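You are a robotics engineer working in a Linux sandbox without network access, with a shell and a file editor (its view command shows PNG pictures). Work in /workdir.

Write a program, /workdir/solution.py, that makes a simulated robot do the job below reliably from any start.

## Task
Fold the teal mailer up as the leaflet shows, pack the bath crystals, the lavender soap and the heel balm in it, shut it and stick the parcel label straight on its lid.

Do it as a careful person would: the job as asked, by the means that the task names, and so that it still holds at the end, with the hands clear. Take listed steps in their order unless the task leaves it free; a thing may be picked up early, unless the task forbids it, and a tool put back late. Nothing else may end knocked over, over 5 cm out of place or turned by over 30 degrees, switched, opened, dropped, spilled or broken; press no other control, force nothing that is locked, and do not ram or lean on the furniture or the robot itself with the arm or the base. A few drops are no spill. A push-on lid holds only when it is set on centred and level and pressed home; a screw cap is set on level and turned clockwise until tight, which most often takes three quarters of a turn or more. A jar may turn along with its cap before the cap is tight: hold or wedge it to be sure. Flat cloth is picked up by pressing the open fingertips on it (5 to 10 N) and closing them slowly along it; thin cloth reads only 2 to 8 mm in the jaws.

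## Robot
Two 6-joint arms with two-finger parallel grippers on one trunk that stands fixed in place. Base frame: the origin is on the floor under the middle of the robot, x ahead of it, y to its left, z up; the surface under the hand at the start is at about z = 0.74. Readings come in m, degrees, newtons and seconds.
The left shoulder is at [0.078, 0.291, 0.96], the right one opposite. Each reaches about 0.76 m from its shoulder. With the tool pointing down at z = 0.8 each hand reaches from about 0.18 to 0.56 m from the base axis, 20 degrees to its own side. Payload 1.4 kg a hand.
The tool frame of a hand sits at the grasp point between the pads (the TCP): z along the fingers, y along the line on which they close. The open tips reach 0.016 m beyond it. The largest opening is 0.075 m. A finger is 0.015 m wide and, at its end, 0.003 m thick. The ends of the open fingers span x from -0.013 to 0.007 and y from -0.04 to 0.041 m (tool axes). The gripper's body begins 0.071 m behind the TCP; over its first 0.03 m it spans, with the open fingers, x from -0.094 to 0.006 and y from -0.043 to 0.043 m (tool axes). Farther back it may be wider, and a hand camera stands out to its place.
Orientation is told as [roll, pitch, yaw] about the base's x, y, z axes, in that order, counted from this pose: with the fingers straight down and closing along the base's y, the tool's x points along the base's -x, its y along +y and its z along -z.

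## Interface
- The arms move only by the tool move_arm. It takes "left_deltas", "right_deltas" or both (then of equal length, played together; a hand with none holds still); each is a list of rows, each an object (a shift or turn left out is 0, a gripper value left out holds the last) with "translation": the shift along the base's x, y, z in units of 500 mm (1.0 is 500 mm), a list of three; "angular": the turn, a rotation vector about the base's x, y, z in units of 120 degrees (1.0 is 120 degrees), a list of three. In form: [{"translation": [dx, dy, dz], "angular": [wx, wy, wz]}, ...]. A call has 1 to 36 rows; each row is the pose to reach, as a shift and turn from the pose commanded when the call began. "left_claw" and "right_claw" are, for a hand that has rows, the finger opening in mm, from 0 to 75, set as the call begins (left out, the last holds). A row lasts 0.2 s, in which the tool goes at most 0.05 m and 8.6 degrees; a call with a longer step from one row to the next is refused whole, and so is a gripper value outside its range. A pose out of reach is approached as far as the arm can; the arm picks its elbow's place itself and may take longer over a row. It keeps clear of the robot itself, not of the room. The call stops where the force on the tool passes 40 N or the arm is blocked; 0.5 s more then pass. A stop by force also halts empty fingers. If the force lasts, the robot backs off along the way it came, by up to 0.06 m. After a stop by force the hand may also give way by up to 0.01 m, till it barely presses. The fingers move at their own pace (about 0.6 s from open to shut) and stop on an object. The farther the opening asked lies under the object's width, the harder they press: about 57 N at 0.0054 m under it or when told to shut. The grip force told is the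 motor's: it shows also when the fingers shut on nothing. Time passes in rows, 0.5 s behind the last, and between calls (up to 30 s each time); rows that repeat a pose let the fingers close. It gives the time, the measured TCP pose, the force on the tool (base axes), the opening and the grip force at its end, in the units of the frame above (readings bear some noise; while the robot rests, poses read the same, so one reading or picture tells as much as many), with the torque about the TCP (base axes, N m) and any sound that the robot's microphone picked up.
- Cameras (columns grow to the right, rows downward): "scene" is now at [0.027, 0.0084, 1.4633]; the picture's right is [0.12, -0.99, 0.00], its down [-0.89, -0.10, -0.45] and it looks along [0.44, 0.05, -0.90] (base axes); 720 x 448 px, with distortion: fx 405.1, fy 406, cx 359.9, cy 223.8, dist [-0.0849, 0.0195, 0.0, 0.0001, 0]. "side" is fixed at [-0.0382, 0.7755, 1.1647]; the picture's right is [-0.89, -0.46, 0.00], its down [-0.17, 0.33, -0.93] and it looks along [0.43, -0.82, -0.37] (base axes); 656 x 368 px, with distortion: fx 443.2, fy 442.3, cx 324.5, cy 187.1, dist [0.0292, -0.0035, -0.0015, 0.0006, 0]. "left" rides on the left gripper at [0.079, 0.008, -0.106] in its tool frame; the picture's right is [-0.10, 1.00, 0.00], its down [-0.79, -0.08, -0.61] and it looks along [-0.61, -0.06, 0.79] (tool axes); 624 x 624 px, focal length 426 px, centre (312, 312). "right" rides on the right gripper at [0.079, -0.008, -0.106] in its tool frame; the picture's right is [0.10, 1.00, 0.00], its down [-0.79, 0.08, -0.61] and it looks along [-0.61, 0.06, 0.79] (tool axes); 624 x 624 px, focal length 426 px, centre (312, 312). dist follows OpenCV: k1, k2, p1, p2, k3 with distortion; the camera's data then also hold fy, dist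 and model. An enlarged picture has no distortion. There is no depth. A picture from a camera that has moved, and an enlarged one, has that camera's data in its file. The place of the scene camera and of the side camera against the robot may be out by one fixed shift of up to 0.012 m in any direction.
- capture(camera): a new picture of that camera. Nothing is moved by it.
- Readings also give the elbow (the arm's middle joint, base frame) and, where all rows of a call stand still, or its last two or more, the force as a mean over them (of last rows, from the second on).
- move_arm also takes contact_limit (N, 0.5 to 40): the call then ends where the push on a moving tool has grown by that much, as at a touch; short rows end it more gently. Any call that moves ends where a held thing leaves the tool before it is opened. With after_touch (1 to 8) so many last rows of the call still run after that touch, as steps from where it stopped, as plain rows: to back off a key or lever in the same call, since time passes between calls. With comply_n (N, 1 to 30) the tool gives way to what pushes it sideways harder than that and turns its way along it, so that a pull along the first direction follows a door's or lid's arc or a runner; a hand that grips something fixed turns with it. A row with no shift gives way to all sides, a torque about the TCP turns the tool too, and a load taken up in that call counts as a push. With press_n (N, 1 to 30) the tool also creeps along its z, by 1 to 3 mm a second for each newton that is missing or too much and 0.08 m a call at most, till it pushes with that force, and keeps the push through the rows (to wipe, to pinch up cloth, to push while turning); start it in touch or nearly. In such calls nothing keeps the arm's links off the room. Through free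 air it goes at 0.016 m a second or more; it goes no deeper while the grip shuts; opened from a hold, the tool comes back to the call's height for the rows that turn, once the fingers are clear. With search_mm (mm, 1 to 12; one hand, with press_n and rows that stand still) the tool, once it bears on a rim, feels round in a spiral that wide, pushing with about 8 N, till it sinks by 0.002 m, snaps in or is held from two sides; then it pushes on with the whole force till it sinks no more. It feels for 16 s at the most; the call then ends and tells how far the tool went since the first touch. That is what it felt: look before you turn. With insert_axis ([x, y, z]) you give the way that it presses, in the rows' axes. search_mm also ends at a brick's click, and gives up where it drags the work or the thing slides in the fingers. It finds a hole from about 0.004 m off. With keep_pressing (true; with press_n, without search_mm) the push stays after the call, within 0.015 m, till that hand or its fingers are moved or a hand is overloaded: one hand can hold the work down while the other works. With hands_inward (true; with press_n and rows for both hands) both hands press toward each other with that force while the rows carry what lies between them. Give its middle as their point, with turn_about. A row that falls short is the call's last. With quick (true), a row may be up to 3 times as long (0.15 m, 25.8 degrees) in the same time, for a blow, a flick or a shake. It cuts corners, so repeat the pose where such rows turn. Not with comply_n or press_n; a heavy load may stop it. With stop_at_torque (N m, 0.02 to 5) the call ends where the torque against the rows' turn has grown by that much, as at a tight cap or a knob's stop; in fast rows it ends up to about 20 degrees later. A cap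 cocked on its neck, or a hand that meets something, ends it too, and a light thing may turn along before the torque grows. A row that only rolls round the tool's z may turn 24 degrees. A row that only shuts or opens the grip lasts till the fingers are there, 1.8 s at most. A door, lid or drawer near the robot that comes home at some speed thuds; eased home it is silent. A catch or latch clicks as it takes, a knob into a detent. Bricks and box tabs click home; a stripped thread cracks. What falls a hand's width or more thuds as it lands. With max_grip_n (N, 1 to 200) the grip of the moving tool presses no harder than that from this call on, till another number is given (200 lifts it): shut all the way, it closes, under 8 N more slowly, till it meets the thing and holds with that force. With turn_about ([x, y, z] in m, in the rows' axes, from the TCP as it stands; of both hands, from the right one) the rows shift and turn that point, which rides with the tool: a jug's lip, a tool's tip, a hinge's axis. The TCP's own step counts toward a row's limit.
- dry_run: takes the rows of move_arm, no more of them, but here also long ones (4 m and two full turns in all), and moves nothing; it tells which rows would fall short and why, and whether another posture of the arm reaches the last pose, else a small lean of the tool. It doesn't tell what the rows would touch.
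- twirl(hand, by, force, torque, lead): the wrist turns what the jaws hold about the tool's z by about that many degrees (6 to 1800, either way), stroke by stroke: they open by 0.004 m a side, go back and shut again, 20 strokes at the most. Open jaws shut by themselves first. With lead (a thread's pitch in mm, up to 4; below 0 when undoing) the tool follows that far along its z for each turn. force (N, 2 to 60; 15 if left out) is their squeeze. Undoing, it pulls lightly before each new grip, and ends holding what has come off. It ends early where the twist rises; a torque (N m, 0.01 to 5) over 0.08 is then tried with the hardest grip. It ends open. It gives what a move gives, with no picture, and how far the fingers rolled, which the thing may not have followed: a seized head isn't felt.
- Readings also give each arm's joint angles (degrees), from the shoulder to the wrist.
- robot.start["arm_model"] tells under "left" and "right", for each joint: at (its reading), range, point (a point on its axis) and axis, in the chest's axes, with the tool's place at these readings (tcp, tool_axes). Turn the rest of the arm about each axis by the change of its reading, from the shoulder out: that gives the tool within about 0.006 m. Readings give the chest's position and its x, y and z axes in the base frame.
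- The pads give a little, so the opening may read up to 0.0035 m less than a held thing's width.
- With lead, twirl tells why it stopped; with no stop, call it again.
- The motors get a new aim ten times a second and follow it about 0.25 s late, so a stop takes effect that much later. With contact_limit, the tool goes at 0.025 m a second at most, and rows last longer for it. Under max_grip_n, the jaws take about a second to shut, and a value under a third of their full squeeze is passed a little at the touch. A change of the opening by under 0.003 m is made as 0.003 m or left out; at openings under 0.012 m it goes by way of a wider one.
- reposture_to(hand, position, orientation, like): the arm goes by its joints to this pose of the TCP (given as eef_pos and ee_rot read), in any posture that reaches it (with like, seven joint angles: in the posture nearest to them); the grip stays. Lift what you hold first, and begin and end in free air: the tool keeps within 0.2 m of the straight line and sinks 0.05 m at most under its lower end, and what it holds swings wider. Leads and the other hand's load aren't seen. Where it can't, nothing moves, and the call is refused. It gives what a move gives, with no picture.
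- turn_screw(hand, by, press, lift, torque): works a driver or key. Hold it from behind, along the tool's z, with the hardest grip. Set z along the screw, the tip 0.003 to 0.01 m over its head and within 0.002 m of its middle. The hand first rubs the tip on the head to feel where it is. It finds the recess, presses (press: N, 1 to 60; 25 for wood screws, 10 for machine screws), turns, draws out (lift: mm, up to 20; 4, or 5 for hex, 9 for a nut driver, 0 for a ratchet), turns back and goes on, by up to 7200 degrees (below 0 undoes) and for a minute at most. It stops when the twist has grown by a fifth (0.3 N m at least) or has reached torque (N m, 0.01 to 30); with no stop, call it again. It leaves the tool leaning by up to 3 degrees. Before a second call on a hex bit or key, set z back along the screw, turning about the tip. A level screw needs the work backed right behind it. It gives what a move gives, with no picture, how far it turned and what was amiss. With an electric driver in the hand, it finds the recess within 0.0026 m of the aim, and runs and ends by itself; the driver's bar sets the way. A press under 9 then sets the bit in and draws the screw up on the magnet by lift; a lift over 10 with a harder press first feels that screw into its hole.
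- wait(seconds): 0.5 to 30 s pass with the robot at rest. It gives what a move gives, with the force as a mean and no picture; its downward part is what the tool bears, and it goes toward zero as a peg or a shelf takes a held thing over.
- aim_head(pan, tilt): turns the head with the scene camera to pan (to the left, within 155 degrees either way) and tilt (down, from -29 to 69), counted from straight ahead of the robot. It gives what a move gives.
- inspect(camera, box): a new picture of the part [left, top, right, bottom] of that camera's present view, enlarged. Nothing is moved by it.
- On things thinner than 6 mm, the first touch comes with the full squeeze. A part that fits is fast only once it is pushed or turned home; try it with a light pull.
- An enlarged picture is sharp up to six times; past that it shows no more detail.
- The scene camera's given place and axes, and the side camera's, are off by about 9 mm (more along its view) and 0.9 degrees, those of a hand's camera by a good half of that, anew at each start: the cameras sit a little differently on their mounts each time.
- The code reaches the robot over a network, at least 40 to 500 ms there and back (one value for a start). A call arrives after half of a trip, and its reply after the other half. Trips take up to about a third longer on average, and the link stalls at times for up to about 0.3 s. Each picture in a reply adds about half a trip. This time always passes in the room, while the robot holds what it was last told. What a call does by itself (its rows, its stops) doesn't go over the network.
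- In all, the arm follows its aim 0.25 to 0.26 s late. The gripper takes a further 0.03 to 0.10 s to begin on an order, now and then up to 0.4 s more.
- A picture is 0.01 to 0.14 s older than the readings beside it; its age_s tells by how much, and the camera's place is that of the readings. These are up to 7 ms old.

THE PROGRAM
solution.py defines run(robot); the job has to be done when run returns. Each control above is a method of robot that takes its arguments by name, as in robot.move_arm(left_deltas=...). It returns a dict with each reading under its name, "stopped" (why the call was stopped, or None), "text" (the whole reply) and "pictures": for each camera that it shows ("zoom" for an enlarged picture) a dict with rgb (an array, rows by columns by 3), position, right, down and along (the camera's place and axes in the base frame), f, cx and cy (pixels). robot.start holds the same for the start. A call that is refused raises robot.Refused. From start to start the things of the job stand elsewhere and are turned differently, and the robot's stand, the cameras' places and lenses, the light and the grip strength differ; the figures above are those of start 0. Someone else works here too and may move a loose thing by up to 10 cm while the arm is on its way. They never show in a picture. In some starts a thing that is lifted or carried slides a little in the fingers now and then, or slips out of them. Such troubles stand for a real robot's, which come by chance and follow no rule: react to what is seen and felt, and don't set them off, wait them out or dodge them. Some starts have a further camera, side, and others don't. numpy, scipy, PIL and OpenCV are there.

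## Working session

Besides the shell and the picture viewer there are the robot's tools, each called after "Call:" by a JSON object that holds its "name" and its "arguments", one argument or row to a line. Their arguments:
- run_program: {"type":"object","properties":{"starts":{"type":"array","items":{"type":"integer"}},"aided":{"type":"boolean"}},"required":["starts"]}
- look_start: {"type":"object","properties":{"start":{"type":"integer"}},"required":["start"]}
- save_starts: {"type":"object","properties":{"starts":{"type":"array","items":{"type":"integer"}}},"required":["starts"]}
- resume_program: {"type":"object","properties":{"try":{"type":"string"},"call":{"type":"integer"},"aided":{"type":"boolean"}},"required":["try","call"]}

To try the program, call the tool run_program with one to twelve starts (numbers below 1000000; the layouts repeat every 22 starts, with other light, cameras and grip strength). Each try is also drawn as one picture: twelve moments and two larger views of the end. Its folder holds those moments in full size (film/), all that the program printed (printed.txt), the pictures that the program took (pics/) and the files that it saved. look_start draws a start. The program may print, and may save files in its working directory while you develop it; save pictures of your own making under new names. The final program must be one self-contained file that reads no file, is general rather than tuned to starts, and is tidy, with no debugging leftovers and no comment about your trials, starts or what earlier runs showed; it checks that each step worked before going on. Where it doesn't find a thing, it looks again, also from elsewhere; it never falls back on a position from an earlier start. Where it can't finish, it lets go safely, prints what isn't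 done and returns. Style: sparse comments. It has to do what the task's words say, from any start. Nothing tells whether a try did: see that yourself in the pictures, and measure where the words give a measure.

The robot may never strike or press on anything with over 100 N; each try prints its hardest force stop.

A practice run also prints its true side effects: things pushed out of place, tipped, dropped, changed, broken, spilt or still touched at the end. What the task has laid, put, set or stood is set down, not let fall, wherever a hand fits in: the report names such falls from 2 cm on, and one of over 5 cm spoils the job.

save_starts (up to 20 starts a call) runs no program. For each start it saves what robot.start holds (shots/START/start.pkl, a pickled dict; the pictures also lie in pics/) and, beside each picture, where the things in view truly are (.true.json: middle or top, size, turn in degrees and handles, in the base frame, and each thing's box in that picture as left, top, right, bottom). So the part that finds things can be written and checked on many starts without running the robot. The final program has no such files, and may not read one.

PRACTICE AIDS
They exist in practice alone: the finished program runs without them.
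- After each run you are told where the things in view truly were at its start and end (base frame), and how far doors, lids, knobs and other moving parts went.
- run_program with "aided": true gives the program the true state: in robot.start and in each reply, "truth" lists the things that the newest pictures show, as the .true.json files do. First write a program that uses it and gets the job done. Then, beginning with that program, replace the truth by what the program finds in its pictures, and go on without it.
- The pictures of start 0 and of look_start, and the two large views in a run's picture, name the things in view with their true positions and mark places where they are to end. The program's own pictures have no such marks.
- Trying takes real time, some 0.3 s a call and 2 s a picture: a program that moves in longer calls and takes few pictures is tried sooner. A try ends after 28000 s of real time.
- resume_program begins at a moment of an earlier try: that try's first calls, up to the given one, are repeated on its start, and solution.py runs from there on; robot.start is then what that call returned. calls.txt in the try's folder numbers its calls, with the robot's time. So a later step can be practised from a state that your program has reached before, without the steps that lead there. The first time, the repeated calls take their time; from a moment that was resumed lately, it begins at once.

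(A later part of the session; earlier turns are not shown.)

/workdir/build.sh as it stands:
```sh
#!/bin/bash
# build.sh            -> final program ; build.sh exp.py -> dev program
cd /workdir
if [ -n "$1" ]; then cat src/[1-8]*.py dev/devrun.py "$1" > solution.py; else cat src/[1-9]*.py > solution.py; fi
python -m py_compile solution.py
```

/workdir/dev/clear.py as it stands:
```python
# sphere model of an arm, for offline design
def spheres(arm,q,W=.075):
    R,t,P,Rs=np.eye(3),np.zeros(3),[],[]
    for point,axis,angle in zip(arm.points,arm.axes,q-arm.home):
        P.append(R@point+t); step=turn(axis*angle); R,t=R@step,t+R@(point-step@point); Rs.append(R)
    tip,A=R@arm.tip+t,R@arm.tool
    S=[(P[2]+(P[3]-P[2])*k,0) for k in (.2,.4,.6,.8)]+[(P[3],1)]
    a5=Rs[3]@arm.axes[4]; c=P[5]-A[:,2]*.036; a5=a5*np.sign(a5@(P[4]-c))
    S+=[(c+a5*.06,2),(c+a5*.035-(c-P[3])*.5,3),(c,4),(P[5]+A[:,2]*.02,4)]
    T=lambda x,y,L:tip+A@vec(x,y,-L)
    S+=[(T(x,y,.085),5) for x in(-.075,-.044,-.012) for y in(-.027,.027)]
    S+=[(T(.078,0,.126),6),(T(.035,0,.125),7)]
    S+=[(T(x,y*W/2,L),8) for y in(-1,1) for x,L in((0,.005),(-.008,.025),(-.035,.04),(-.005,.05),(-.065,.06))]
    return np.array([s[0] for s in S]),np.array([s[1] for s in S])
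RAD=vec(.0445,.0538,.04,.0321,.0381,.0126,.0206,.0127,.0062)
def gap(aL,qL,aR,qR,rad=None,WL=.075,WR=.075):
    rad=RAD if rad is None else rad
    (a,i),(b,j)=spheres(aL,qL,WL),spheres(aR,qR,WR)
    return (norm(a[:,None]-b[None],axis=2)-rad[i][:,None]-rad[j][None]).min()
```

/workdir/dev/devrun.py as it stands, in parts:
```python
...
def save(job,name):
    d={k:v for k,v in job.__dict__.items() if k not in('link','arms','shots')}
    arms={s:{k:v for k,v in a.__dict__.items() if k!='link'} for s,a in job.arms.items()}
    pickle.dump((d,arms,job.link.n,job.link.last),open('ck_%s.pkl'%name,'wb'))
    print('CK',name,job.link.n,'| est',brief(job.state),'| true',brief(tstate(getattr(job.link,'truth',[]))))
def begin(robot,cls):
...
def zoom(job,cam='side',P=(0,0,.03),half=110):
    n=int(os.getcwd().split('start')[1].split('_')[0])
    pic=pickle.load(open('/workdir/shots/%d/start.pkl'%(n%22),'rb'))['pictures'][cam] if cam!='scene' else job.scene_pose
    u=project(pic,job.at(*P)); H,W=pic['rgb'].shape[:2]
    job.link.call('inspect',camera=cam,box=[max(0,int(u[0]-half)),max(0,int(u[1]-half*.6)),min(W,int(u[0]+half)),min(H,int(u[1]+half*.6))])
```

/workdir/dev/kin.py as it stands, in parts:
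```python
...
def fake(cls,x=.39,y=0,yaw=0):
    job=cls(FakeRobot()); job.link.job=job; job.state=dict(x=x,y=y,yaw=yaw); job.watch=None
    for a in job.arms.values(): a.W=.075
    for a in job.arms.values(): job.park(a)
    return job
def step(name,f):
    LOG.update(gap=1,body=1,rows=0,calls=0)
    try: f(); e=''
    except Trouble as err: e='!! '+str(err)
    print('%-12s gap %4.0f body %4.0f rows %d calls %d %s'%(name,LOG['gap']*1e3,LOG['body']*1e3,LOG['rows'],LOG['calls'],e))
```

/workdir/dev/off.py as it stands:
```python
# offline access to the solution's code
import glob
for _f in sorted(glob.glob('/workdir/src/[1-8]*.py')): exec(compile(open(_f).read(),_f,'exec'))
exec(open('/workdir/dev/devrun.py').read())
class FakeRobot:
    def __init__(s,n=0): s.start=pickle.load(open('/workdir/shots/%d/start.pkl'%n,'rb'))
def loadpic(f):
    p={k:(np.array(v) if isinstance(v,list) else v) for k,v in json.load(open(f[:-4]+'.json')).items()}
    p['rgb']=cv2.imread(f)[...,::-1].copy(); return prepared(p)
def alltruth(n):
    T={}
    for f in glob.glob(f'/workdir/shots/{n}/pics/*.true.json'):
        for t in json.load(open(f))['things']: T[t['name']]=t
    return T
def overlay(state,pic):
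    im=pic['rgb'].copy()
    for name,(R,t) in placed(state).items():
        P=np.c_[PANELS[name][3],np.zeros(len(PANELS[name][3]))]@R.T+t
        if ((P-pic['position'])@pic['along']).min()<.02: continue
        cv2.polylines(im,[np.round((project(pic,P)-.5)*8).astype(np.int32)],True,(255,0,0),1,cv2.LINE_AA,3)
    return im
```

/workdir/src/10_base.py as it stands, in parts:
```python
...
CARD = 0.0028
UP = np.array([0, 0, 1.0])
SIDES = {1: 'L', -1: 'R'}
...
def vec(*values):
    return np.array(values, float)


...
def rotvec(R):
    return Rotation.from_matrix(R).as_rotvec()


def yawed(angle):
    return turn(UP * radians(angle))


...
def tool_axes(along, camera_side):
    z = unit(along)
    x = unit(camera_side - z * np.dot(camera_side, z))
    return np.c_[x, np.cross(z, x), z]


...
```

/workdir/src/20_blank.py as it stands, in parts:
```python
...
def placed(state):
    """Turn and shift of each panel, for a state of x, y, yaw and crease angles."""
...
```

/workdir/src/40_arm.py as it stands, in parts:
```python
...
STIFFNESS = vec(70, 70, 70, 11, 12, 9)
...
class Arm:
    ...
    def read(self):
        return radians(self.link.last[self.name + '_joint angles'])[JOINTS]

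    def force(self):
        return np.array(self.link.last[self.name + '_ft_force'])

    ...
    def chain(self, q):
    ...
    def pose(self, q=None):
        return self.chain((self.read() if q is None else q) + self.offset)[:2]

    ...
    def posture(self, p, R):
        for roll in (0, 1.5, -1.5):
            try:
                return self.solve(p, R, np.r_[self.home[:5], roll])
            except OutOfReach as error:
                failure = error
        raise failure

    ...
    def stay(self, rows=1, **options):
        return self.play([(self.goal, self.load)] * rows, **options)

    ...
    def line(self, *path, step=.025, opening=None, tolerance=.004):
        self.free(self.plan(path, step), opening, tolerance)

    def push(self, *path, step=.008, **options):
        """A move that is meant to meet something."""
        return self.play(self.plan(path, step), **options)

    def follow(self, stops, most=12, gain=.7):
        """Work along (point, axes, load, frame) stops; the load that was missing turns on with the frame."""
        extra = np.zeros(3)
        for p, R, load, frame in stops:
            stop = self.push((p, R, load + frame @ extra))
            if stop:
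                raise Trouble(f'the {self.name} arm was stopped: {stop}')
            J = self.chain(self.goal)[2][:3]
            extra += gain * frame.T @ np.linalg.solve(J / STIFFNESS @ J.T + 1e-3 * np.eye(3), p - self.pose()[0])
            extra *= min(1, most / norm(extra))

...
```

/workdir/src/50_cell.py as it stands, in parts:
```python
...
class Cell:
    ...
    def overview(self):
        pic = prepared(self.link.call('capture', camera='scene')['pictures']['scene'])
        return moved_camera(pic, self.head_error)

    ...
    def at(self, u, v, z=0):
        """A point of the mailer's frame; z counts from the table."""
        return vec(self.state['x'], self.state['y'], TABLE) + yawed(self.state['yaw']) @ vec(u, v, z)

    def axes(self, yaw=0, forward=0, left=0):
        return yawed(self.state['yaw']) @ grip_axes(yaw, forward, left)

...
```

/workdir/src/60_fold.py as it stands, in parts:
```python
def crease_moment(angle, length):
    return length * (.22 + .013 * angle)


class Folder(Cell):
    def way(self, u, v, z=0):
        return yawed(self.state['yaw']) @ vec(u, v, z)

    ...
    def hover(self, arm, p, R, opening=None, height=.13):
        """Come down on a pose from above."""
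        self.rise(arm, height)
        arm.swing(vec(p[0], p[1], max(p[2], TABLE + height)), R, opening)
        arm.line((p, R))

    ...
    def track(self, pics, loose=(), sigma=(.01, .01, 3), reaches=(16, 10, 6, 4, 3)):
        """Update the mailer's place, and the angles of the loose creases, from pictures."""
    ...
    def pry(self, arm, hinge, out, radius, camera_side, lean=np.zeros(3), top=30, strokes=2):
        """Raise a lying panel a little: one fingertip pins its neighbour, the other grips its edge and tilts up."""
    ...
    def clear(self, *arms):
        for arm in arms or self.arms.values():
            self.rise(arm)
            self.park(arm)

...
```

Call:
{"name": "resume_program", "arguments": {
  "try": "044_start0",
  "call": 174,
  "aided": true
}}

```text
start 0: the program ran to its end; ended at 678 s after 80 calls; force stops 0; side effects: none; picture: runs/045_start0/film.png
truly, at the start (base frame, m): teal mailer middle [0.345, 0.034, 0.741], turned -94.0 degrees; bath crystals middle [0.48, 0.276, 0.748], turned -140.0 degrees; teal mailer inside top [0.349, 0.034, 0.743], turned -94.0 degrees; lavender soap middle [0.407, 0.4, 0.748], turned 60.0 degrees; heel balm middle [0.299, -0.25, 0.748], turned -10.0 degrees; parcel label middle [0.506, -0.308, 0.815], turned -117.0 degrees; teal mailer right front ear middle [0.249, -0.081, 0.741], turned to -0.0 degrees (shut 90.0, open 0.0); teal mailer right outer wall middle [0.338, -0.096, 0.741], turned to -0.0 degrees (shut 90.0, open 0.0); teal mailer right wall top middle [0.335, -0.13, 0.741], turned to 0.0 degrees (shut 90.0, open 0.0); teal mailer front wall middle [0.255, 0.04, 0.741], turned to 0.0 degrees (shut 90.0, open 0.0); teal mailer left front ear middle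 [0.264, 0.161, 0.741], turned to -0.0 degrees (shut 90.0, open 0.0); teal mailer left outer wall middle [0.353, 0.164, 0.741], turned to -0.0 degrees (shut 90.0, open 0.0); teal mailer right inner wall middle [0.333, -0.165, 0.741], turned to 0.0 degrees (shut 90.0, open 0.0); teal mailer left wall top middle [0.356, 0.199, 0.741], turned to 0.0 degrees (shut 90.0, open 0.0); teal mailer left inner wall middle [0.358, 0.233, 0.741], turned to 0.0 degrees (shut 90.0, open 0.0); teal mailer right back ear middle [0.427, -0.092, 0.741], turned to 0.0 degrees (shut 90.0, open 0.0)
truly, at the end (base frame, m): teal mailer middle [0.36, 0.02, 0.742], turned -89.0 degrees; bath crystals middle [0.48, 0.276, 0.748], turned -140.0 degrees; teal mailer inside top [0.364, 0.02, 0.743], turned -89.0 degrees; lavender soap middle [0.407, 0.4, 0.748], turned 60.0 degrees; heel balm middle [0.299, -0.25, 0.748], turned -10.0 degrees; parcel label middle [0.506, -0.308, 0.815], turned -117.0 degrees; teal mailer left inner wall middle [0.356, 0.219, 0.742], turned to -0.0 degrees (shut 90.0, open 0.0); teal mailer left wall top middle [0.357, 0.185, 0.742], turned to 0.3 degrees (shut 90.0, open 0.0); label feeder middle [0.536, -0.324, 0.777], turned -117.0 degrees; teal mailer right inner wall middle [0.364, -0.179, 0.742], turned to -0.0 degrees (shut 90.0, open 0.0); teal mailer left outer wall middle [0.357, 0.15, 0.741], turned to -0.0 degrees (shut 90.0, open 0.0); teal mailer left front ear middle [0.322, 0.114, 0.774], turned to 90.6 degrees (shut 90.0, open 0.0); teal mailer right wall top middle [0.364, -0.144, 0.742], turned to 0.3 degrees (shut 90.0, open 0.0); teal mailer right outer wall middle [0.363, -0.11, 0.742], turned to 0.0 degrees (shut 90.0, open 0.0); teal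 mailer left back ear middle [0.447, 0.115, 0.768], turned to 94.1 degrees (shut 90.0, open 0.0); teal mailer right front ear middle [0.326, -0.075, 0.774], turned to 91.4 degrees (shut 90.0, open 0.0)
truly, parts that move: teal mailer right front ear turns from 90 (shut) to 0 (open) degrees: -0 at the start, -11.6 to 153 on the way, 91.4 at the end; teal mailer right outer wall turns from 90 (shut) to 0 (open) degrees: -0 at the start, -0 to 1.4 on the way, 0 at the end; teal mailer right wall top turns from 90 (shut) to 0 (open) degrees: 0 at the start, 0 to 0.3 on the way, 0.3 at the end; teal mailer front wall turns from 90 (shut) to 0 (open) degrees: 0 at the start, 0 to 140.4 on the way, 84 at the end; teal mailer left front ear turns from 90 (shut) to 0 (open) degrees: -0 at the start, -11.6 to 151.7 on the way, 90.6 at the end; teal mailer left outer wall turns from 90 (shut) to 0 (open) degrees: -0 at the start, -0 to 0.8 on the way, -0 at the end; teal mailer right inner wall turns from 90 (shut) to 0 (open) degrees: 0 at the start, 0 to 0 on the way, -0 at the end; teal mailer left wall top turns from 90 (shut) to 0 (open) degrees: 0 at the start, 0 to 0.3 on the way, 0.3 at the end
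-130,21 at 20,-128,20 F0,-0,0 w75.0  (370,23,2.0) front=84 feL=91 feR=92
187 r 20,-130,-6 at 20,-130,5 F-0,-0,2 w75.0 stopped in row 7 (right hand): (370,23,2.0) front=84 feL=91 feR=92
188 r 20,-130,5 at 16,-132,2 F1,0,20 w74.8  (370,23,2.0) front=84 feL=91 feR=92
189 r 20,-130,5 at 18,-132,2 F0,-1,25 w74.8  (370,23,2.0) front=84 feL=91 feR=92
track (369,24,2.0) beL=14 front=84 feL=91 feR=91 0.880
191 l 85,146,130 at 89,147,132 F-2,-0,0 w40.3  (370,23,2.0) beL=17 front=84 feR=92
192 l 85,146,19 at 86,144,17 F1,1,1 w40.3  (370,23,2.0) beL=17 feR=92
193 l 85,129,19 at 85,128,17 F-1,-1,-0 w40.3  (370,23,2.0) beL=17 feR=92
194 l 85,125,18 at 84,125,17 F-2,1,0 w40.5  (370,23,2.0) beL=17 feR=92
195 l 85,122,27 at 85,122,25 F-0,1,-1 w40.5  (370,23,2.0) beL=26 feR=92
196 l 85,117,35 at 85,117,35 F-1,1,-1 w40.5  (370,23,2.0 tilt1) beL=34 feR=92
197 l 85,111,43 at 86,110,43 F-2,2,-1 w40.5  (370,23,2.0 tilt1) beL=45 feL=91 feR=92
198 l 85,103,49 at 85,102,50 F-1,2,-1 w40.5  (370,23,2.0 tilt1) beL=57 feL=91 feR=92
199 l 85,95,51 at 85,93,53 F0,1,-1 w40.5  (370,23,2.0 tilt1) beL=70 feR=92
200 l 85,87,53 at 85,84,55 F1,2,-2 w40.5  (370,23,2.0) beL=82 feL=91 feR=92
201 l 85,79,54 at 85,76,56 F-2,1,0 w40.5  (370,23,2.0 tilt1) beL=94 feL=91 feR=92
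202 l 85,71,53 at 85,69,53 F-1,2,0 w40.5  (370,23,2.0) beL=103 feL=91 feR=92
203 l 85,64,51 at 84,62,51 F-1,0,1 w40.5  (370,23,2.0) beL=114 feL=91 feR=92
204 l 85,57,48 at 84,56,47 F-2,1,0 w40.5  (370,23,2.0) beL=123 feL=91 feR=92
205 l 85,50,43 at 84,49,42 F-2,1,0 w40.5  (370,23,2.0) beL=134 feL=91 feR=92
206 l 85,45,38 at 84,44,37 F-2,2,1 w40.5  (370,23,2.0) beL=144 feR=92
207 l 85,40,31 at 83,40,30 F-2,1,1 w40.3  (370,23,2.0) beL=156 feR=92
209 l 85,128,72 at 84,128,69 F0,-1,-0 w40.3  (370,23,2.0) beL=94 feL=91 feR=92
210 l 85,128,130 at 84,129,127 F-0,-0,-1 w40.3  (370,23,2.0) beL=94 feL=91 feR=92
211 l -85,399,210 at -86,399,211 F1,0,1 w75.0  (370,23,2.0) front=84 feL=91 feR=92
212 r 19,-132,130 at 20,-134,124 F1,0,-1 w75.0  (365,18,0.0) beL=94 front=84 feR=92
213 r -115,-441,210 at -114,-440,207 F1,-0,1 w75.0  (365,18,0.0) beL=94 feL=91 feR=92
track (364,19,0.0) beL=97 front=84 feL=91 feR=91 0.956
CK bl 214 | est (364,19,0.0) beL=97 front=84 feL=91 feR=91 | true (365,18,0.0) beL=94 feL=91 feR=92
track (364,18,-0.1) beL=97 beR=14 front=84 feL=91 feR=91 0.901
track (359,21,1.6) beL=97 beR=98 front=84 feL=91 feR=91 0.954
CK br 254 | est (359,21,1.6) beL=97 beR=98 front=84 feL=91 feR=91 | true (360,20,1.0) beL=94 feL=91 feR=91
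```

```bash
cd /workdir
cat >> src/60_fold.py <<'EOF'

    def raise_back(self, side):
        """Pinch a folded back ear, swing the back wall up by it and keep it pressed on the base."""
        arm, name = self.arms[side], 'back ear' + SIDES[side]

        def hand(angle, down=0, onward=0):
            R, t = placed({**self.state, 'back': angle, name: 90})[name]
            return R @ vec(.093, .134 * side, 0) + t, self.axes(0, min(angle, 42)), self.way(-onward, 0, -down), yawed(0)

        start = self.state.get('back', 0)
        p, R = hand(start)[:2]
        self.hover(arm, p + UP * .03, R, .03)
        arm.line((p, R), tolerance=.003)
        arm.stay(opening=0, max_grip_n=60)
        for angle, down in ((10, 1), (20, 1.5), (31, 3), (42, 8)):
            arm.push(hand(angle, down)[:3], step=.005)
        arm.push(hand(45, 14, 1)[:3], opening=0, max_grip_n=20)
        arm.follow([hand(angle, 14, onward) for angle, onward in ((54, 3), (63, 2), (72, 1), (81, 0), (90, 0))], 5)
        arm.stay(2, opening=0, max_grip_n=60)
        arm.push(hand(90, 20)[:3])
        arm.stay(4, press_n=22, keep_pressing=True, insert_axis=[0, 0, -1])
        self.state['back'] = 90
EOF
cat > dev/e.py <<'EOF'
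RESUME='045_start0/ck_br.pkl'
def run(robot):
    job=begin(robot,Folder); L,R=job.arms[1],job.arms[-1]
    job.state.update({'back earL':94,'back earR':94})
    job.verbose=True
    job.raise_back(-1)
    job.verbose=False
    job.track([job.overview()],['back','lid'])
    zoom(job)
    save(job,'up')
EOF
./build.sh dev/e.py
```

```text
(no output)
```

Call:
{"name": "resume_program", "arguments": {
  "try": "045_start0",
  "call": 254,
  "aided": true
}}

```text
start 0: the program crashed; ended at 695 s after 10 calls; force stops 0; side effects: gift box right back ear is still touched; picture: runs/046_start0/film.png
truly, at the start (base frame, m): teal mailer middle [0.345, 0.034, 0.741], turned -94.0 degrees; bath crystals middle [0.48, 0.276, 0.748], turned -140.0 degrees; teal mailer inside top [0.349, 0.034, 0.743], turned -94.0 degrees; lavender soap middle [0.407, 0.4, 0.748], turned 60.0 degrees; heel balm middle [0.299, -0.25, 0.748], turned -10.0 degrees; parcel label middle [0.506, -0.308, 0.815], turned -117.0 degrees; teal mailer right front ear middle [0.249, -0.081, 0.741], turned to -0.0 degrees (shut 90.0, open 0.0); teal mailer right outer wall middle [0.338, -0.096, 0.741], turned to -0.0 degrees (shut 90.0, open 0.0); teal mailer right wall top middle [0.335, -0.13, 0.741], turned to 0.0 degrees (shut 90.0, open 0.0); teal mailer front wall middle [0.255, 0.04, 0.741], turned to 0.0 degrees (shut 90.0, open 0.0); teal mailer left front ear middle [0.264, 0.161, 0.741], turned to -0.0 degrees (shut 90.0, open 0.0); teal mailer left outer wall middle [0.353, 0.164, 0.741], turned to -0.0 degrees (shut 90.0, open 0.0); teal mailer right inner wall middle [0.333, -0.165, 0.741], turned to 0.0 degrees (shut 90.0, open 0.0); teal mailer left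 wall top middle [0.356, 0.199, 0.741], turned to 0.0 degrees (shut 90.0, open 0.0); teal mailer left inner wall middle [0.358, 0.233, 0.741], turned to 0.0 degrees (shut 90.0, open 0.0); teal mailer right back ear middle [0.427, -0.092, 0.741], turned to 0.0 degrees (shut 90.0, open 0.0)
truly, at the end (base frame, m): teal mailer middle [0.363, 0.022, 0.742], turned -89.0 degrees; bath crystals middle [0.48, 0.276, 0.748], turned -140.0 degrees; teal mailer inside top [0.367, 0.022, 0.744], turned -89.0 degrees; lavender soap middle [0.407, 0.4, 0.748], turned 60.0 degrees; heel balm middle [0.299, -0.25, 0.748], turned -10.0 degrees; parcel label middle [0.506, -0.308, 0.815], turned -117.0 degrees; teal mailer right back ear middle [0.427, -0.073, 0.783], turned to 89.3 degrees (shut 90.0, open 0.0); teal mailer right outer wall middle [0.365, -0.108, 0.742], turned to 0.0 degrees (shut 90.0, open 0.0); teal mailer right front ear middle [0.328, -0.073, 0.775], turned to 91.4 degrees (shut 90.0, open 0.0); teal mailer right lid wing middle [0.511, -0.087, 0.828], turned to 1.2 degrees (shut 90.0, open 0.0); teal mailer right wall top middle [0.365, -0.143, 0.742], turned to 0.3 degrees (shut 90.0, open 0.0); teal mailer back wall middle [0.445, 0.023, 0.765], turned to 43.0 degrees (shut 90.0, open 0.0); teal mailer right inner wall middle [0.366, -0.177, 0.743], turned to -0.0 degrees (shut 90.0, open 0.0); teal mailer lid middle [0.509, 0.023, 0.827], turned to 0.0 degrees (shut 90.0, open 0.0); teal mailer front wall middle [0.301, 0.021, 0.773], turned to 83.9 degrees (shut 90.0, open 0.0); teal mailer left back ear middle [0.425, 0.115, 0.783], turned to 94.1 degrees (shut 90.0, open 0.0)
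truly, parts that move: teal mailer right front ear turns from 90 (shut) to 0 (open) degrees: -0 at the start, -0 to 91.6 on the way, 91.4 at the end; teal mailer right outer wall turns from 90 (shut) to 0 (open) degrees: -0 at the start, -0 to 0.9 on the way, 0 at the end; teal mailer right wall top turns from 90 (shut) to 0 (open) degrees: 0 at the start, 0 to 0.3 on the way, 0.3 at the end; teal mailer front wall turns from 90 (shut) to 0 (open) degrees: 0 at the start, 0 to 84.1 on the way, 83.9 at the end; teal mailer left front ear turns from 90 (shut) to 0 (open) degrees: -0 at the start, -0 to 90.8 on the way, 90.6 at the end; teal mailer left outer wall turns from 90 (shut) to 0 (open) degrees: -0 at the start, -0 to 0.8 on the way, -0 at the end; teal mailer right inner wall turns from 90 (shut) to 0 (open) degrees: 0 at the start, 0 to 0 on the way, -0 at the end; teal mailer left wall top turns from 90 (shut) to 0 (open) degrees: 0 at the start, 0 to 0.3 on the way, 0.3 at the end
255 r 93,-95,130 at 93,-97,130 F-0,-0,1 w30.1  (360,20,1.0) beL=94 beR=95 front=84 feR=91
256 r 93,-95,70 at 94,-96,72 F1,1,1 w30.1  (360,20,1.0) beL=94 beR=95 front=84 feR=91
257 r 93,-95,40 at 93,-96,40 F-2,-1,2 w30.1  (360,20,1.0) beL=94 beR=95 front=84 feR=91
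258 r 93,-95,40 at 93,-94,40 F-3,-1,-0 w2.0  (360,20,1.0) beL=94 beR=89 front=84 feR=91
259 r 86,-95,46 at 87,-94,46 F4,1,2 w2.0  (360,20,1.0) back=9 beL=94 beR=89 front=84 feR=91
260 r 78,-95,50 at 78,-95,49 F4,1,3 w2.0  (360,20,1.0) back=19 beL=94 beR=90 front=84 feR=91
261 r 68,-95,52 at 67,-95,52 F4,1,3 w2.0  (359,20,1.0) back=30 beL=94 beR=90 front=84 feR=91
262 r 58,-95,53 at 56,-95,53 F0,-1,8 w2.0  (359,20,1.0) back=41 beL=94 beR=90 front=84 feR=91
263 r 55,-95,53 at 52,-96,50 F1,0,16 w2.2  (359,20,1.0) back=42 beL=94 beR=90 front=84 feR=91
264 r 47,-95,52 at 58,-94,56 F1,-0,1 w2.2 stopped in row 2 (right hand): (364,22,1.0 tilt1) back=43 beL=94 beR=89 front=84 feR=91 stops so far: 1
Traceback (most recent call last):
  File "solution.py", line 804, in run
    job.raise_back(-1)
    ~~~~~~~~~~~~~~^^^^
  File "solution.py", line 737, in raise_back
    arm.follow([hand(angle, 14, onward) for angle, onward in ((54, 3), (63, 2), (72, 1), (81, 0), (90, 0))], 5)
    ~~~~~~~~~~^^^^^^^^^^^^^^^^^^^^^^^^^^^^^^^^^^^^^^^^^^^^^^^^^^^^^^^^^^^^^^^^^^^^^^^^^^^^^^^^^^^^^^^^^^^^^^^^^
  File "solution.py", line 446, in follow
    raise Trouble(f'the {self.name} arm was stopped: {stop}')
<run_path>.Trouble: the right arm was stopped: stopped in row 2 (right hand): the arm was blocked; the commanded pose is now the measured one
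```

```bash
cd /workdir; cat > dev/t.py <<'EOF'
exec(open('/workdir/dev/kin.py').read())
job=fake(Folder,.36,.02); L,R=job.arms[1],job.arms[-1]
def off(a,p,A,load):
    q=a.posture(p,A); dq=vec(*load)@a.chain(q)[2][:3]/STIFFNESS
    p1,R1=a.pose(q+dq); print(np.round((p1-p)*1e3),'%.0f mm %.1f deg'%(norm(p1-p)*1e3,degrees(norm(rotvec(R1@A.T)))),np.round(degrees(dq),1))
off(R,job.at(.055,-.095,.053),job.axes(0,42),(-1,0,-14))
off(R,job.at(.05,-.095,.053),job.axes(0,42),(-3,0,-14))
off(R,job.at(.02,-.13,.003),job.axes(90,0,30),(0,0,-20))
off(L,job.at(-.086,.06,.019),job.axes(-90,-30,0),(0,0,-20))
off(L,job.at(.085,.115,.019),job.axes(0,17,30),(0,0,-20))
EOF
python dev/t.py; tail -5 runs/046_start0/calls.txt; grep -rh "blocked" runs/*/printed.txt | head
```

```text
[-68. -42. -58.] 99 mm 17.5 deg [ 0.2  4.6  3.5  8.9 -3.6  0. ]
[-79. -46. -62.] 111 mm 20.0 deg [ 0.6  4.8  4.  10.6 -4.5  0. ]
[-57. -40. -45.] 83 mm 13.7 deg [0.  5.7 3.4 3.9 4.5 0. ]
[ 27. -12. -54.] 62 mm 8.8 deg [  0.    4.7   1.3 -13.3   2.3  -2.8]
[-33.  -7. -66.] 74 mm 8.6 deg [ 0.   6.4  2.9 -5.2 -7.8  2.8]
260 688.4 s move_arm
261 690.0 s move_arm
262 691.7 s move_arm
263 693.5 s move_arm
264 695.1 s move_arm
<run_path>.Trouble: the right arm was stopped: stopped in row 2 (right hand): the arm was blocked; the commanded pose is now the measured one
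```

```bash
cd /workdir
python - <<'EOF'
s=open('src/60_fold.py').read()
a=s.index("        for angle, down in ((10, 1)"); b=s.index("        self.state['back'] = 90")
s=s[:a]+'''        arm.push(*[hand(angle, down)[:3] for angle, down in ((10, 1), (20, 1.5), (31, 3), (42, 7))], step=.005)
        arm.push(hand(45, 8, 1)[:3], opening=0, max_grip_n=10)
        arm.follow([hand(angle, 8, onward) for angle, onward in ((54, 2), (63, 2), (72, 1), (81, 0), (90, 0))], 3)
        arm.stay(2, opening=0, max_grip_n=60)
        arm.push(hand(90, 12)[:3])
        arm.stay(4, press_n=15, keep_pressing=True, insert_axis=[0, 0, -1])
'''+s[b:]
open('src/60_fold.py','w').write(s)
EOF
./build.sh dev/e.py
```

```text
(no output)
```

Call:
{"name": "resume_program", "arguments": {
  "try": "045_start0",
  "call": 254,
  "aided": true
}}

```text
start 0: the program ran to its end; ended at 702 s after 16 calls; force stops 0; side effects: gift box right back ear is still touched; picture: runs/047_start0/film.png
truly, at the start (base frame, m): teal mailer middle [0.345, 0.034, 0.741], turned -94.0 degrees; bath crystals middle [0.48, 0.276, 0.748], turned -140.0 degrees; teal mailer inside top [0.349, 0.034, 0.743], turned -94.0 degrees; lavender soap middle [0.407, 0.4, 0.748], turned 60.0 degrees; heel balm middle [0.299, -0.25, 0.748], turned -10.0 degrees; parcel label middle [0.506, -0.308, 0.815], turned -117.0 degrees; teal mailer right front ear middle [0.249, -0.081, 0.741], turned to -0.0 degrees (shut 90.0, open 0.0); teal mailer right outer wall middle [0.338, -0.096, 0.741], turned to -0.0 degrees (shut 90.0, open 0.0); teal mailer right wall top middle [0.335, -0.13, 0.741], turned to 0.0 degrees (shut 90.0, open 0.0); teal mailer front wall middle [0.255, 0.04, 0.741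], turned to 0.0 degrees (shut 90.0, open 0.0); teal mailer left front ear middle [0.264, 0.161, 0.741], turned to -0.0 degrees (shut 90.0, open 0.0); teal mailer left outer wall middle [0.353, 0.164, 0.741], turned to -0.0 degrees (shut 90.0, open 0.0); teal mailer right inner wall middle [0.333, -0.165, 0.741], turned to 0.0 degrees (shut 90.0, open 0.0); teal mailer left wall top middle [0.356, 0.199, 0.741], turned to 0.0 degrees (shut 90.0, open 0.0); teal mailer left inner wall middle [0.358, 0.233, 0.741], turned to 0.0 degrees (shut 90.0, open 0.0); teal mailer right back ear middle [0.427, -0.092, 0.741], turned to 0.0 degrees (shut 90.0, open 0.0)
truly, at the end (base frame, m): teal mailer middle [0.348, 0.021, 0.742], turned -90.0 degrees; bath crystals middle [0.48, 0.276, 0.748], turned -140.0 degrees; teal mailer inside top [0.352, 0.021, 0.743], turned -90.0 degrees; lavender soap middle [0.407, 0.4, 0.748], turned 60.0 degrees; heel balm middle [0.299, -0.25, 0.748], turned -10.0 degrees; parcel label middle [0.506, -0.308, 0.815], turned -117.0 degrees; teal mailer right back ear middle [0.41, -0.074, 0.781], turned to 90.6 degrees (shut 90.0, open 0.0); teal mailer right outer wall middle [0.349, -0.109, 0.742], turned to 0.1 degrees (shut 90.0, open 0.0); teal mailer right front ear middle [0.313, -0.074, 0.774], turned to 91.3 degrees (shut 90.0, open 0.0); teal mailer right lid wing middle [0.492, -0.089, 0.829], turned to 1.2 degrees (shut 90.0, open 0.0); teal mailer right wall top middle [0.349, -0.144, 0.742], turned to 0.3 degrees (shut 90.0, open 0.0); teal mailer back wall middle [0.43, 0.021, 0.764], turned to 45.8 degrees (shut 90.0, open 0.0); teal mailer right inner wall middle [0.349, -0.179, 0.742], turned to -0.0 degrees (shut 90.0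, open 0.0); teal mailer lid middle [0.492, 0.021, 0.828], turned to -0.1 degrees (shut 90.0, open 0.0); teal mailer front wall middle [0.286, 0.02, 0.773], turned to 83.7 degrees (shut 90.0, open 0.0); teal mailer left back ear middle [0.409, 0.114, 0.781], turned to 94.1 degrees (shut 90.0, open 0.0)
truly, parts that move: teal mailer right front ear turns from 90 (shut) to 0 (open) degrees: -0 at the start, -0 to 91.4 on the way, 91.3 at the end; teal mailer right outer wall turns from 90 (shut) to 0 (open) degrees: -0 at the start, -0 to 0.1 on the way, 0.1 at the end; teal mailer right wall top turns from 90 (shut) to 0 (open) degrees: 0 at the start, 0 to 0.3 on the way, 0.3 at the end; teal mailer front wall turns from 90 (shut) to 0 (open) degrees: 0 at the start, 0 to 84 on the way, 83.7 at the end; teal mailer left front ear turns from 90 (shut) to 0 (open) degrees: -0 at the start, -0 to 90.6 on the way, 90.6 at the end; teal mailer left outer wall turns from 90 (shut) to 0 (open) degrees: -0 at the start, -0 to -0 on the way, -0 at the end; teal mailer right inner wall turns from 90 (shut) to 0 (open) degrees: 0 at the start, 0 to 0 on the way, -0 at the end; teal mailer left wall top turns from 90 (shut) to 0 (open) degrees: 0 at the start, 0 to 0.3 on the way, 0.3 at the end
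255 r 93,-95,130 at 92,-98,131 F-4,-2,0 w30.1  (360,20,1.0) beL=94 beR=95 front=84 feR=91
256 r 93,-95,70 at 95,-95,73 F1,0,1 w30.1  (360,20,1.0) beL=94 beR=95 front=84 feR=91
257 r 93,-95,40 at 94,-94,41 F0,0,2 w30.1  (360,20,1.0) beL=94 beR=95 front=84 feR=91
258 r 93,-95,40 at 92,-95,38 F-1,-1,-0 w2.0  (360,19,1.0) beL=94 beR=90 front=84 feR=91
259 r 58,-95,53 at 56,-95,52 F-0,1,10 w2.0  (358,19,1.0) back=41 beL=94 beR=90 front=84 feR=91
260 r 55,-95,53 at 55,-96,51 F4,1,7 w2.6  (358,19,1.0) back=41 beL=94 beR=90 front=84 feR=91
261 r 47,-95,52 at 49,-95,51 F4,-0,9 w2.6  (354,19,1.0) back=42 beL=94 beR=90 front=84 feR=91
262 r 40,-95,49 at 44,-95,50 F5,0,8 w2.6  (351,20,1.0) back=43 beL=94 beR=90 front=84 feR=91
263 r 32,-95,46 at 41,-95,50 F4,-0,7 w2.6  (348,20,0.0) back=43 beL=94 beR=90 front=84 feR=91
264 r 26,-95,41 at 39,-95,50 F3,-0,12 w2.6  (348,20,0.0) back=44 beL=94 beR=91 front=84 feR=91
265 r 20,-95,35 at 38,-94,49 F2,-2,14 w2.6  (348,20,0.0) back=45 beL=94 beR=91 front=84 feR=91
266 r 20,-95,35 at 37,-95,49 F2,-3,14 w2.2  (348,20,0.0) back=46 beL=94 beR=91 front=84 feR=91
267 r 20,-95,35 at 37,-95,48 F-1,-3,19 w2.2  (348,20,0.0) back=46 beL=94 beR=91 front=84 feR=91
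268 r 20,-95,35 at 37,-95,48 F1,-1,15 w2.2  (348,21,0.0) back=46 beL=94 beR=91 front=84 feR=91
track (347,21,0.7) back=83 beL=94 beR=94 front=84 feL=91 feR=91 lid=-6 0.477
CK up 270 | est (347,21,0.7) back=83 beL=94 beR=94 front=84 feL=91 feR=91 lid=-6 | true (348,21,0.0) back=46 beL=94 beR=91 front=84 feR=91
```

```bash
cd /workdir
python - <<'EOF'
s=open('src/40_arm.py').read()
s=s.replace('''        for p, R, load, frame in stops:
            stop = self.push((p, R, load + frame @ extra))''','''        for p, R, load, frame, *opening in stops:
            stop = self.push((p, R, load + frame @ extra), opening=opening[0] if opening else None)''')
open('src/40_arm.py','w').write(s)
s=open('src/60_fold.py').read()
s=s[:s.index("    def raise_back(")]+'''    def spot(self, name, u, v, z=0, **angles):
        """Where a point of the flat blank lies now."""
        R, t = placed({**self.state, **angles})[name]
        return R @ vec(u, v, z) + t

    def swing_back(self, side, start, end):
        """Pinch a folded back ear and turn the back wall up by it."""
        arm, name = self.arms[side], 'back ear' + SIDES[side]

        def hand(angle, down=0):
            return self.spot(name, .093, .134 * side, **{'back': angle, name: 90}), self.axes(0, angle - end + 43), -UP * down

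        p, R, _ = hand(start)
        self.hover(arm, p + UP * .045, R, .03, .15)
        arm.line((p, R), tolerance=.003)
        arm.stay(opening=0, max_grip_n=60)
        yield
        arm.push(*[hand(angle, np.interp(angle, (0, 25, 45), (0, 2, 6))) for angle in np.linspace(start, end, 5)], step=.005)
        yield hand
        arm.push(hand(end), opening=.03)
        p, R, _ = hand(end)
        arm.line((p - R[:, 2] * .05, R), tolerance=.02)
        yield

    def raise_back(self, side):
        """The hands take turns; the one of this side ends holding the wall upright and the mailer down."""
        first, second = self.swing_back(-side, 0, 44), self.swing_back(side, 44, 87)
        next(first), next(first), next(second), next(first)
        self.clear(self.arms[-side])
        hand = next(second)
        self.arms[side].push(hand(87, 11))
        self.arms[side].stay(4, press_n=16, keep_pressing=True, insert_axis=[0, 0, -1])
        self.state['back'] = 87

    def roll(self, side, start=15, u=.005):
        """The inner finger curls the side wall up and over; the outer one props it from outside."""
        arm, tag = self.arms[side], SIDES[side]
        out = self.way(0, side)

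        def hand(outer, curl, tilt, opening=None, past=0, reach=.049, force=None):
            angles = {'outer' + tag: outer, 'top' + tag: curl / 2, 'inner' + tag: curl / 2}
            across = out * cos(radians(tilt)) - UP * sin(radians(tilt))
            along = -out * sin(radians(tilt)) - UP * cos(radians(tilt))
            R = tool_axes(along + self.way(.7, 0), self.way(-1, 0))
            lead = self.spot('inner' + tag, u, side * (.168 + reach), -CARD / 2, **angles) + along * past
            if opening is None:
                wall = [self.spot('outer' + tag, u, side * v, -CARD / 2, **angles) - lead for v in np.arange(.098, .164, .001)]
                opening = max(p @ across for p in wall if p @ along < 0)
            normal = UP * cos(radians(outer + curl)) - out * sin(radians(outer + curl))
            load = normal * crease_moment(curl / 2, .112) / reach if force is None else -out * force[0] - UP * force[1]
            return lead + across * opening / 2, R, load, yawed(0), opening

        p, R = hand(0, 6, 45, 0, reach=.075)[:2]
        self.hover(arm, p, R, 0)
        arm.push(hand(0, start, 45, 0, .011, .064)[:2], step=.005)
        arm.follow([hand(outer, curl, 45, opening, .011, .06) for outer, curl, opening in
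                    ((3, start + 2, 0), (14, 20, 0), (25, 24, .02), (35, 29, .04))]
                   + [hand(outer, curl, 45, opening) for outer, curl, opening in
                      ((45, 36, .058), (52, 48, .072), (55, 65, .072), (54, 85, .072), (52, 105, .072))]
                   + [hand(outer, curl, tilt, force=force) for outer, curl, tilt, force in
                      ((58, 105, 40, (2, 0)), (70, 103, 32, (2.5, 0)), (80, 98, 25, (2.5, 0)), (90, 95, 18, (3, 0)),
                       (90, 112, 14, (3, 2)), (90, 130, 10, (3, 3)), (90, 148, 6, (3, 3)), (90, 165, 2, (3, 2)))], 4)
        arm.push(hand(90, 180, 0, force=(3, 1))[:3], opening=0, max_grip_n=200)
        arm.stay(3)
        arm.push(hand(90, 180, 0)[:2], opening=.03)
        p, R = hand(90, 180, 0)[:2]
        arm.line((p + UP * .07, R), tolerance=.02)
'''
open('src/60_fold.py','w').write(s)
EOF
cat > dev/t.py <<'EOF'
exec(open('/workdir/dev/kin.py').read())
for x,y in((.36,.02),(.41,-.075),(.39,.13),(.41,0)):
    print(x,y)
    job=fake(Folder,x,y); L,R=job.arms[1],job.arms[-1]
    step('back',lambda:job.raise_back(-1))
    step('pry',lambda:job.pry(L,job.at(-.01,.168),job.way(0,1),.0605,job.way(-1,0),job.way(.45,0)))
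    step('roll',lambda:job.roll(1))
EOF
python dev/t.py; grep -n "tab\|231" src/20_blank.py
```

```text
0.36 0.02
back         gap   99 body   54 rows 107 calls 16 
pry          gap   63 body   57 rows 131 calls 8 
roll         gap   43 body   16 rows 74 calls 25 
0.41 -0.075
back         gap 1000 body 1000 rows 0 calls 0 !! the left hand cannot reach [0.503 0.02  0.89 ]
pry          gap  341 body   57 rows 136 calls 8 
roll         gap  322 body   16 rows 75 calls 25 
0.39 0.13
back         gap  517 body   69 rows 34 calls 5 !! the right hand cannot reach [0.446 0.035 0.89 ]
pry          gap  513 body   57 rows 132 calls 9 
roll         gap  513 body   16 rows 75 calls 25 
0.41 0
back         gap 1000 body 1000 rows 0 calls 0 !! the left hand cannot reach [0.503 0.095 0.89 ]
pry          gap  420 body   57 rows 133 calls 8 
roll         gap  404 body   16 rows 75 calls 25 
```

```bash
cd /workdir; python - <<'EOF'
s=open('src/60_fold.py').read()
s=s.replace("R = tool_axes(along + self.way(.7, 0), self.way(-1, 0))","R = tool_axes(along + self.way(np.interp(outer + curl, (20, 120), (.25, .7)), 0), self.way(-1, 0))")
open('src/60_fold.py','w').write(s)
EOF
python dev/t.py | head -4
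cat > dev/e.py <<'EOF'
RESUME='045_start0/ck_br.pkl'
def run(robot):
    job=begin(robot,Folder); L,R=job.arms[1],job.arms[-1]
    job.state.update({'back earL':94,'back earR':94})
    job.verbose=True
    job.pry(L,job.at(-.0,.168),job.way(0,1),.0605,job.way(-1,0),job.way(.25,0))
    job.verbose=False
    job.clear(L)
    job.track([job.overview()],['innerL'])
    job.verbose=True
    job.raise_back(-1)
    job.verbose=False
    job.track([job.overview()],['back','lid'])
    zoom(job)
    save(job,'up')
EOF
./build.sh dev/e.py
```

```text
0.36 0.02
back         gap   99 body   54 rows 107 calls 16 
pry          gap   63 body   57 rows 131 calls 8 
roll         gap   43 body   31 rows 75 calls 25 
```

Call:
{"name": "resume_program", "arguments": {
  "try": "045_start0",
  "call": 254,
  "aided": true
}}

```text
start 0: the program ran to its end; ended at 751 s after 30 calls; force stops 0; side effects: gift box right back ear is still touched; picture: runs/048_start0/film.png
truly, at the start (base frame, m): teal mailer middle [0.345, 0.034, 0.741], turned -94.0 degrees; bath crystals middle [0.48, 0.276, 0.748], turned -140.0 degrees; teal mailer inside top [0.349, 0.034, 0.743], turned -94.0 degrees; lavender soap middle [0.407, 0.4, 0.748], turned 60.0 degrees; heel balm middle [0.299, -0.25, 0.748], turned -10.0 degrees; parcel label middle [0.506, -0.308, 0.815], turned -117.0 degrees; teal mailer right front ear middle [0.249, -0.081, 0.741], turned to -0.0 degrees (shut 90.0, open 0.0); teal mailer right outer wall middle [0.338, -0.096, 0.741], turned to -0.0 degrees (shut 90.0, open 0.0); teal mailer right wall top middle [0.335, -0.13, 0.741], turned to 0.0 degrees (shut 90.0, open 0.0); teal mailer front wall middle [0.255, 0.04, 0.741], turned to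 0.0 degrees (shut 90.0, open 0.0); teal mailer left front ear middle [0.264, 0.161, 0.741], turned to -0.0 degrees (shut 90.0, open 0.0); teal mailer left outer wall middle [0.353, 0.164, 0.741], turned to -0.0 degrees (shut 90.0, open 0.0); teal mailer right inner wall middle [0.333, -0.165, 0.741], turned to 0.0 degrees (shut 90.0, open 0.0); teal mailer left wall top middle [0.356, 0.199, 0.741], turned to 0.0 degrees (shut 90.0, open 0.0); teal mailer left inner wall middle [0.358, 0.233, 0.741], turned to 0.0 degrees (shut 90.0, open 0.0); teal mailer right back ear middle [0.427, -0.092, 0.741], turned to 0.0 degrees (shut 90.0, open 0.0)
truly, at the end (base frame, m): teal mailer middle [0.361, 0.022, 0.742], turned -88.0 degrees; bath crystals middle [0.48, 0.276, 0.748], turned -140.0 degrees; teal mailer inside top [0.365, 0.022, 0.743], turned -88.0 degrees; lavender soap middle [0.407, 0.4, 0.748], turned 60.0 degrees; heel balm middle [0.299, -0.25, 0.748], turned -10.0 degrees; parcel label middle [0.506, -0.308, 0.815], turned -117.0 degrees; teal mailer right back ear middle [0.398, -0.072, 0.773], turned to 90.3 degrees (shut 90.0, open 0.0); teal mailer right front ear middle [0.328, -0.073, 0.774], turned to 91.3 degrees (shut 90.0, open 0.0); teal mailer right outer wall middle [0.365, -0.108, 0.742], turned to 0.1 degrees (shut 90.0, open 0.0); teal mailer right wall top middle [0.366, -0.143, 0.742], turned to 0.3 degrees (shut 90.0, open 0.0); teal mailer right lid wing middle [0.429, -0.086, 0.862], turned to 1.1 degrees (shut 90.0, open 0.0); teal mailer back wall middle [0.422, 0.024, 0.773], turned to 86.8 degrees (shut 90.0, open 0.0); teal mailer right inner wall middle [0.367, -0.177, 0.742], turned to -0.0 degrees (shut 90.0, open 0.0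); teal mailer front wall middle [0.299, 0.02, 0.773], turned to 83.9 degrees (shut 90.0, open 0.0); teal mailer lid middle [0.427, 0.024, 0.862], turned to 0.0 degrees (shut 90.0, open 0.0); teal mailer left back ear middle [0.393, 0.118, 0.773], turned to 89.5 degrees (shut 90.0, open 0.0)
truly, parts that move: teal mailer right front ear turns from 90 (shut) to 0 (open) degrees: -0 at the start, -0 to 91.4 on the way, 91.3 at the end; teal mailer right outer wall turns from 90 (shut) to 0 (open) degrees: -0 at the start, -0 to 0.1 on the way, 0.1 at the end; teal mailer right wall top turns from 90 (shut) to 0 (open) degrees: 0 at the start, 0 to 0.3 on the way, 0.3 at the end; teal mailer front wall turns from 90 (shut) to 0 (open) degrees: 0 at the start, 0 to 84 on the way, 83.9 at the end; teal mailer left front ear turns from 90 (shut) to 0 (open) degrees: -0 at the start, -0 to 90.6 on the way, 90.5 at the end; teal mailer left outer wall turns from 90 (shut) to 0 (open) degrees: -0 at the start, -0.1 to -0 on the way, 0 at the end; teal mailer right inner wall turns from 90 (shut) to 0 (open) degrees: 0 at the start, 0 to 0 on the way, -0 at the end; teal mailer left wall top turns from 90 (shut) to 0 (open) degrees: 0 at the start, 0 to 4.2 on the way, 0.7 at the end
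 -0,198,2 at -4,197,-1 F1,1,20 w74.8  (360,20,1.0) beL=94 front=84 feL=91 feR=91
258 l -0,194,18 at -3,191,16 F-1,1,23 w62.3  (360,22,1.0) beL=94 front=84 feL=90 feR=91 innerL=29 topL=4
259 l -0,198,31 at -0,197,32 F0,-1,0 w75.0  (360,22,1.0) beL=94 front=84 feL=90 feR=91 innerL=8
260 l -0,198,2 at -4,198,-1 F-0,2,20 w74.8  (360,22,1.0) beL=94 front=84 feL=90 feR=91 innerL=8
261 l -0,194,18 at -4,191,15 F-1,1,23 w61.4  (360,22,1.0) beL=94 front=84 feL=90 feR=91 innerL=39 topL=3
262 l -0,198,31 at 1,198,31 F0,-1,0 w75.0  (360,22,1.0) beL=94 front=84 feL=90 feR=91 innerL=14
track (359,23,1.5) beL=94 beR=94 front=84 feL=91 feR=91 innerL=12 0.973
266 l 93,95,150 at 92,94,149 F-1,0,-0 w29.9  (360,22,1.0) beL=94 beR=95 front=84 feL=90 innerL=14
267 l 93,95,85 at 92,92,89 F0,0,1 w29.9  (360,22,1.0) beL=94 beR=95 front=84 feL=90 innerL=14
268 l 93,95,85 at 94,96,86 F0,0,1 w29.9  (360,22,1.0) beL=94 beR=95 front=84 feL=90 innerL=14
269 l 93,95,40 at 93,95,41 F0,0,0 w29.9  (360,22,1.0) beL=94 beR=95 front=84 feL=90 innerL=14
270 l 93,95,40 at 93,96,40 F-0,1,2 w2.0  (360,23,1.0) beL=90 beR=95 front=84 feL=90 innerL=14
271 l 56,95,53 at 54,96,54 F-0,-1,9 w2.0  (360,22,1.0) back=43 beL=90 beR=95 front=84 feL=90 innerL=14
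272 r 56,-95,150 at 57,-97,149 F-2,-1,-0 w29.9  (360,22,1.0) back=43 beL=90 beR=95 feL=90 innerL=14
273 r 56,-95,98 at 55,-94,98 F-1,0,0 w29.9  (360,22,1.0) back=43 beL=90 beR=95 feL=90 feR=91 innerL=14
274 r 56,-95,53 at 56,-95,54 F-1,-1,0 w29.9  (360,22,1.0) back=43 beL=90 beR=95 feL=90 feR=91
275 r 56,-95,53 at 55,-94,52 F-1,0,2 w2.2  (360,22,1.0) back=43 beL=90 beR=89 feL=90 feR=91
276 l 56,95,53 at 53,98,52 F0,0,-0 w29.9  (360,22,1.0) back=43 beL=90 beR=90 feL=90 feR=91
277 l 22,95,90 at 25,95,90 F1,-0,-1 w29.9  (360,22,1.0) back=43 beL=90 beR=90 feL=90 feR=91
278 l 22,95,130 at 21,95,129 F1,-1,-1 w29.9  (360,22,1.0) back=43 beL=90 beR=90 feL=90 feR=91
279 l -78,399,210 at -81,400,210 F1,1,-1 w74.4  (360,22,1.0) back=43 beL=90 beR=90 front=84 feR=91
280 r 22,-95,37 at 19,-96,37 F-1,1,7 w2.0  (360,22,1.0) back=85 beL=90 beR=90 front=84 feR=91
281 r 22,-95,37 at 17,-96,35 F-2,1,10 w2.0  (360,22,1.0) back=86 beL=90 beR=90 front=84 feR=91
282 r 22,-95,37 at 19,-96,34 F-5,-1,16 w2.0  (361,22,2.0) back=87 beL=90 beR=90 front=84 feR=91
track (360,23,1.9) back=87 beL=94 beR=94 front=84 feL=91 feR=91 innerL=12 0.743
CK up 284 | est (360,23,1.9) back=87 beL=94 beR=94 front=84 feL=91 feR=91 innerL=12 | true (361,22,2.0) back=87 beL=90 beR=90 front=84 feR=91
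```

```bash
cd /workdir
cat > dev/e.py <<'EOF'
RESUME='048_start0/ck_up.pkl'
def run(robot):
    job=begin(robot,Folder); L,R=job.arms[1],job.arms[-1]
    job.state.update({'back earL':90,'back earR':90})
    job.verbose=True
    real=job.link.play; k=[0]
    def play(*a,**o):
        r=real(*a,**o); k[0]+=1
        if k[0]>3 and k[0]%3==0: zoom(job,P=(0,.1,.05),half=100)
        return r
    job.link.play=play
    job.roll(1,start=14)
    job.verbose=False
    save(job,'rolled')
EOF
./build.sh dev/e.py; ls runs/048_start0/pics
```

```text
308_scene.json
308_scene.png
320_scene.json
320_scene.png
338_scene.json
338_scene.png
339_zoom.json
339_zoom.png
```

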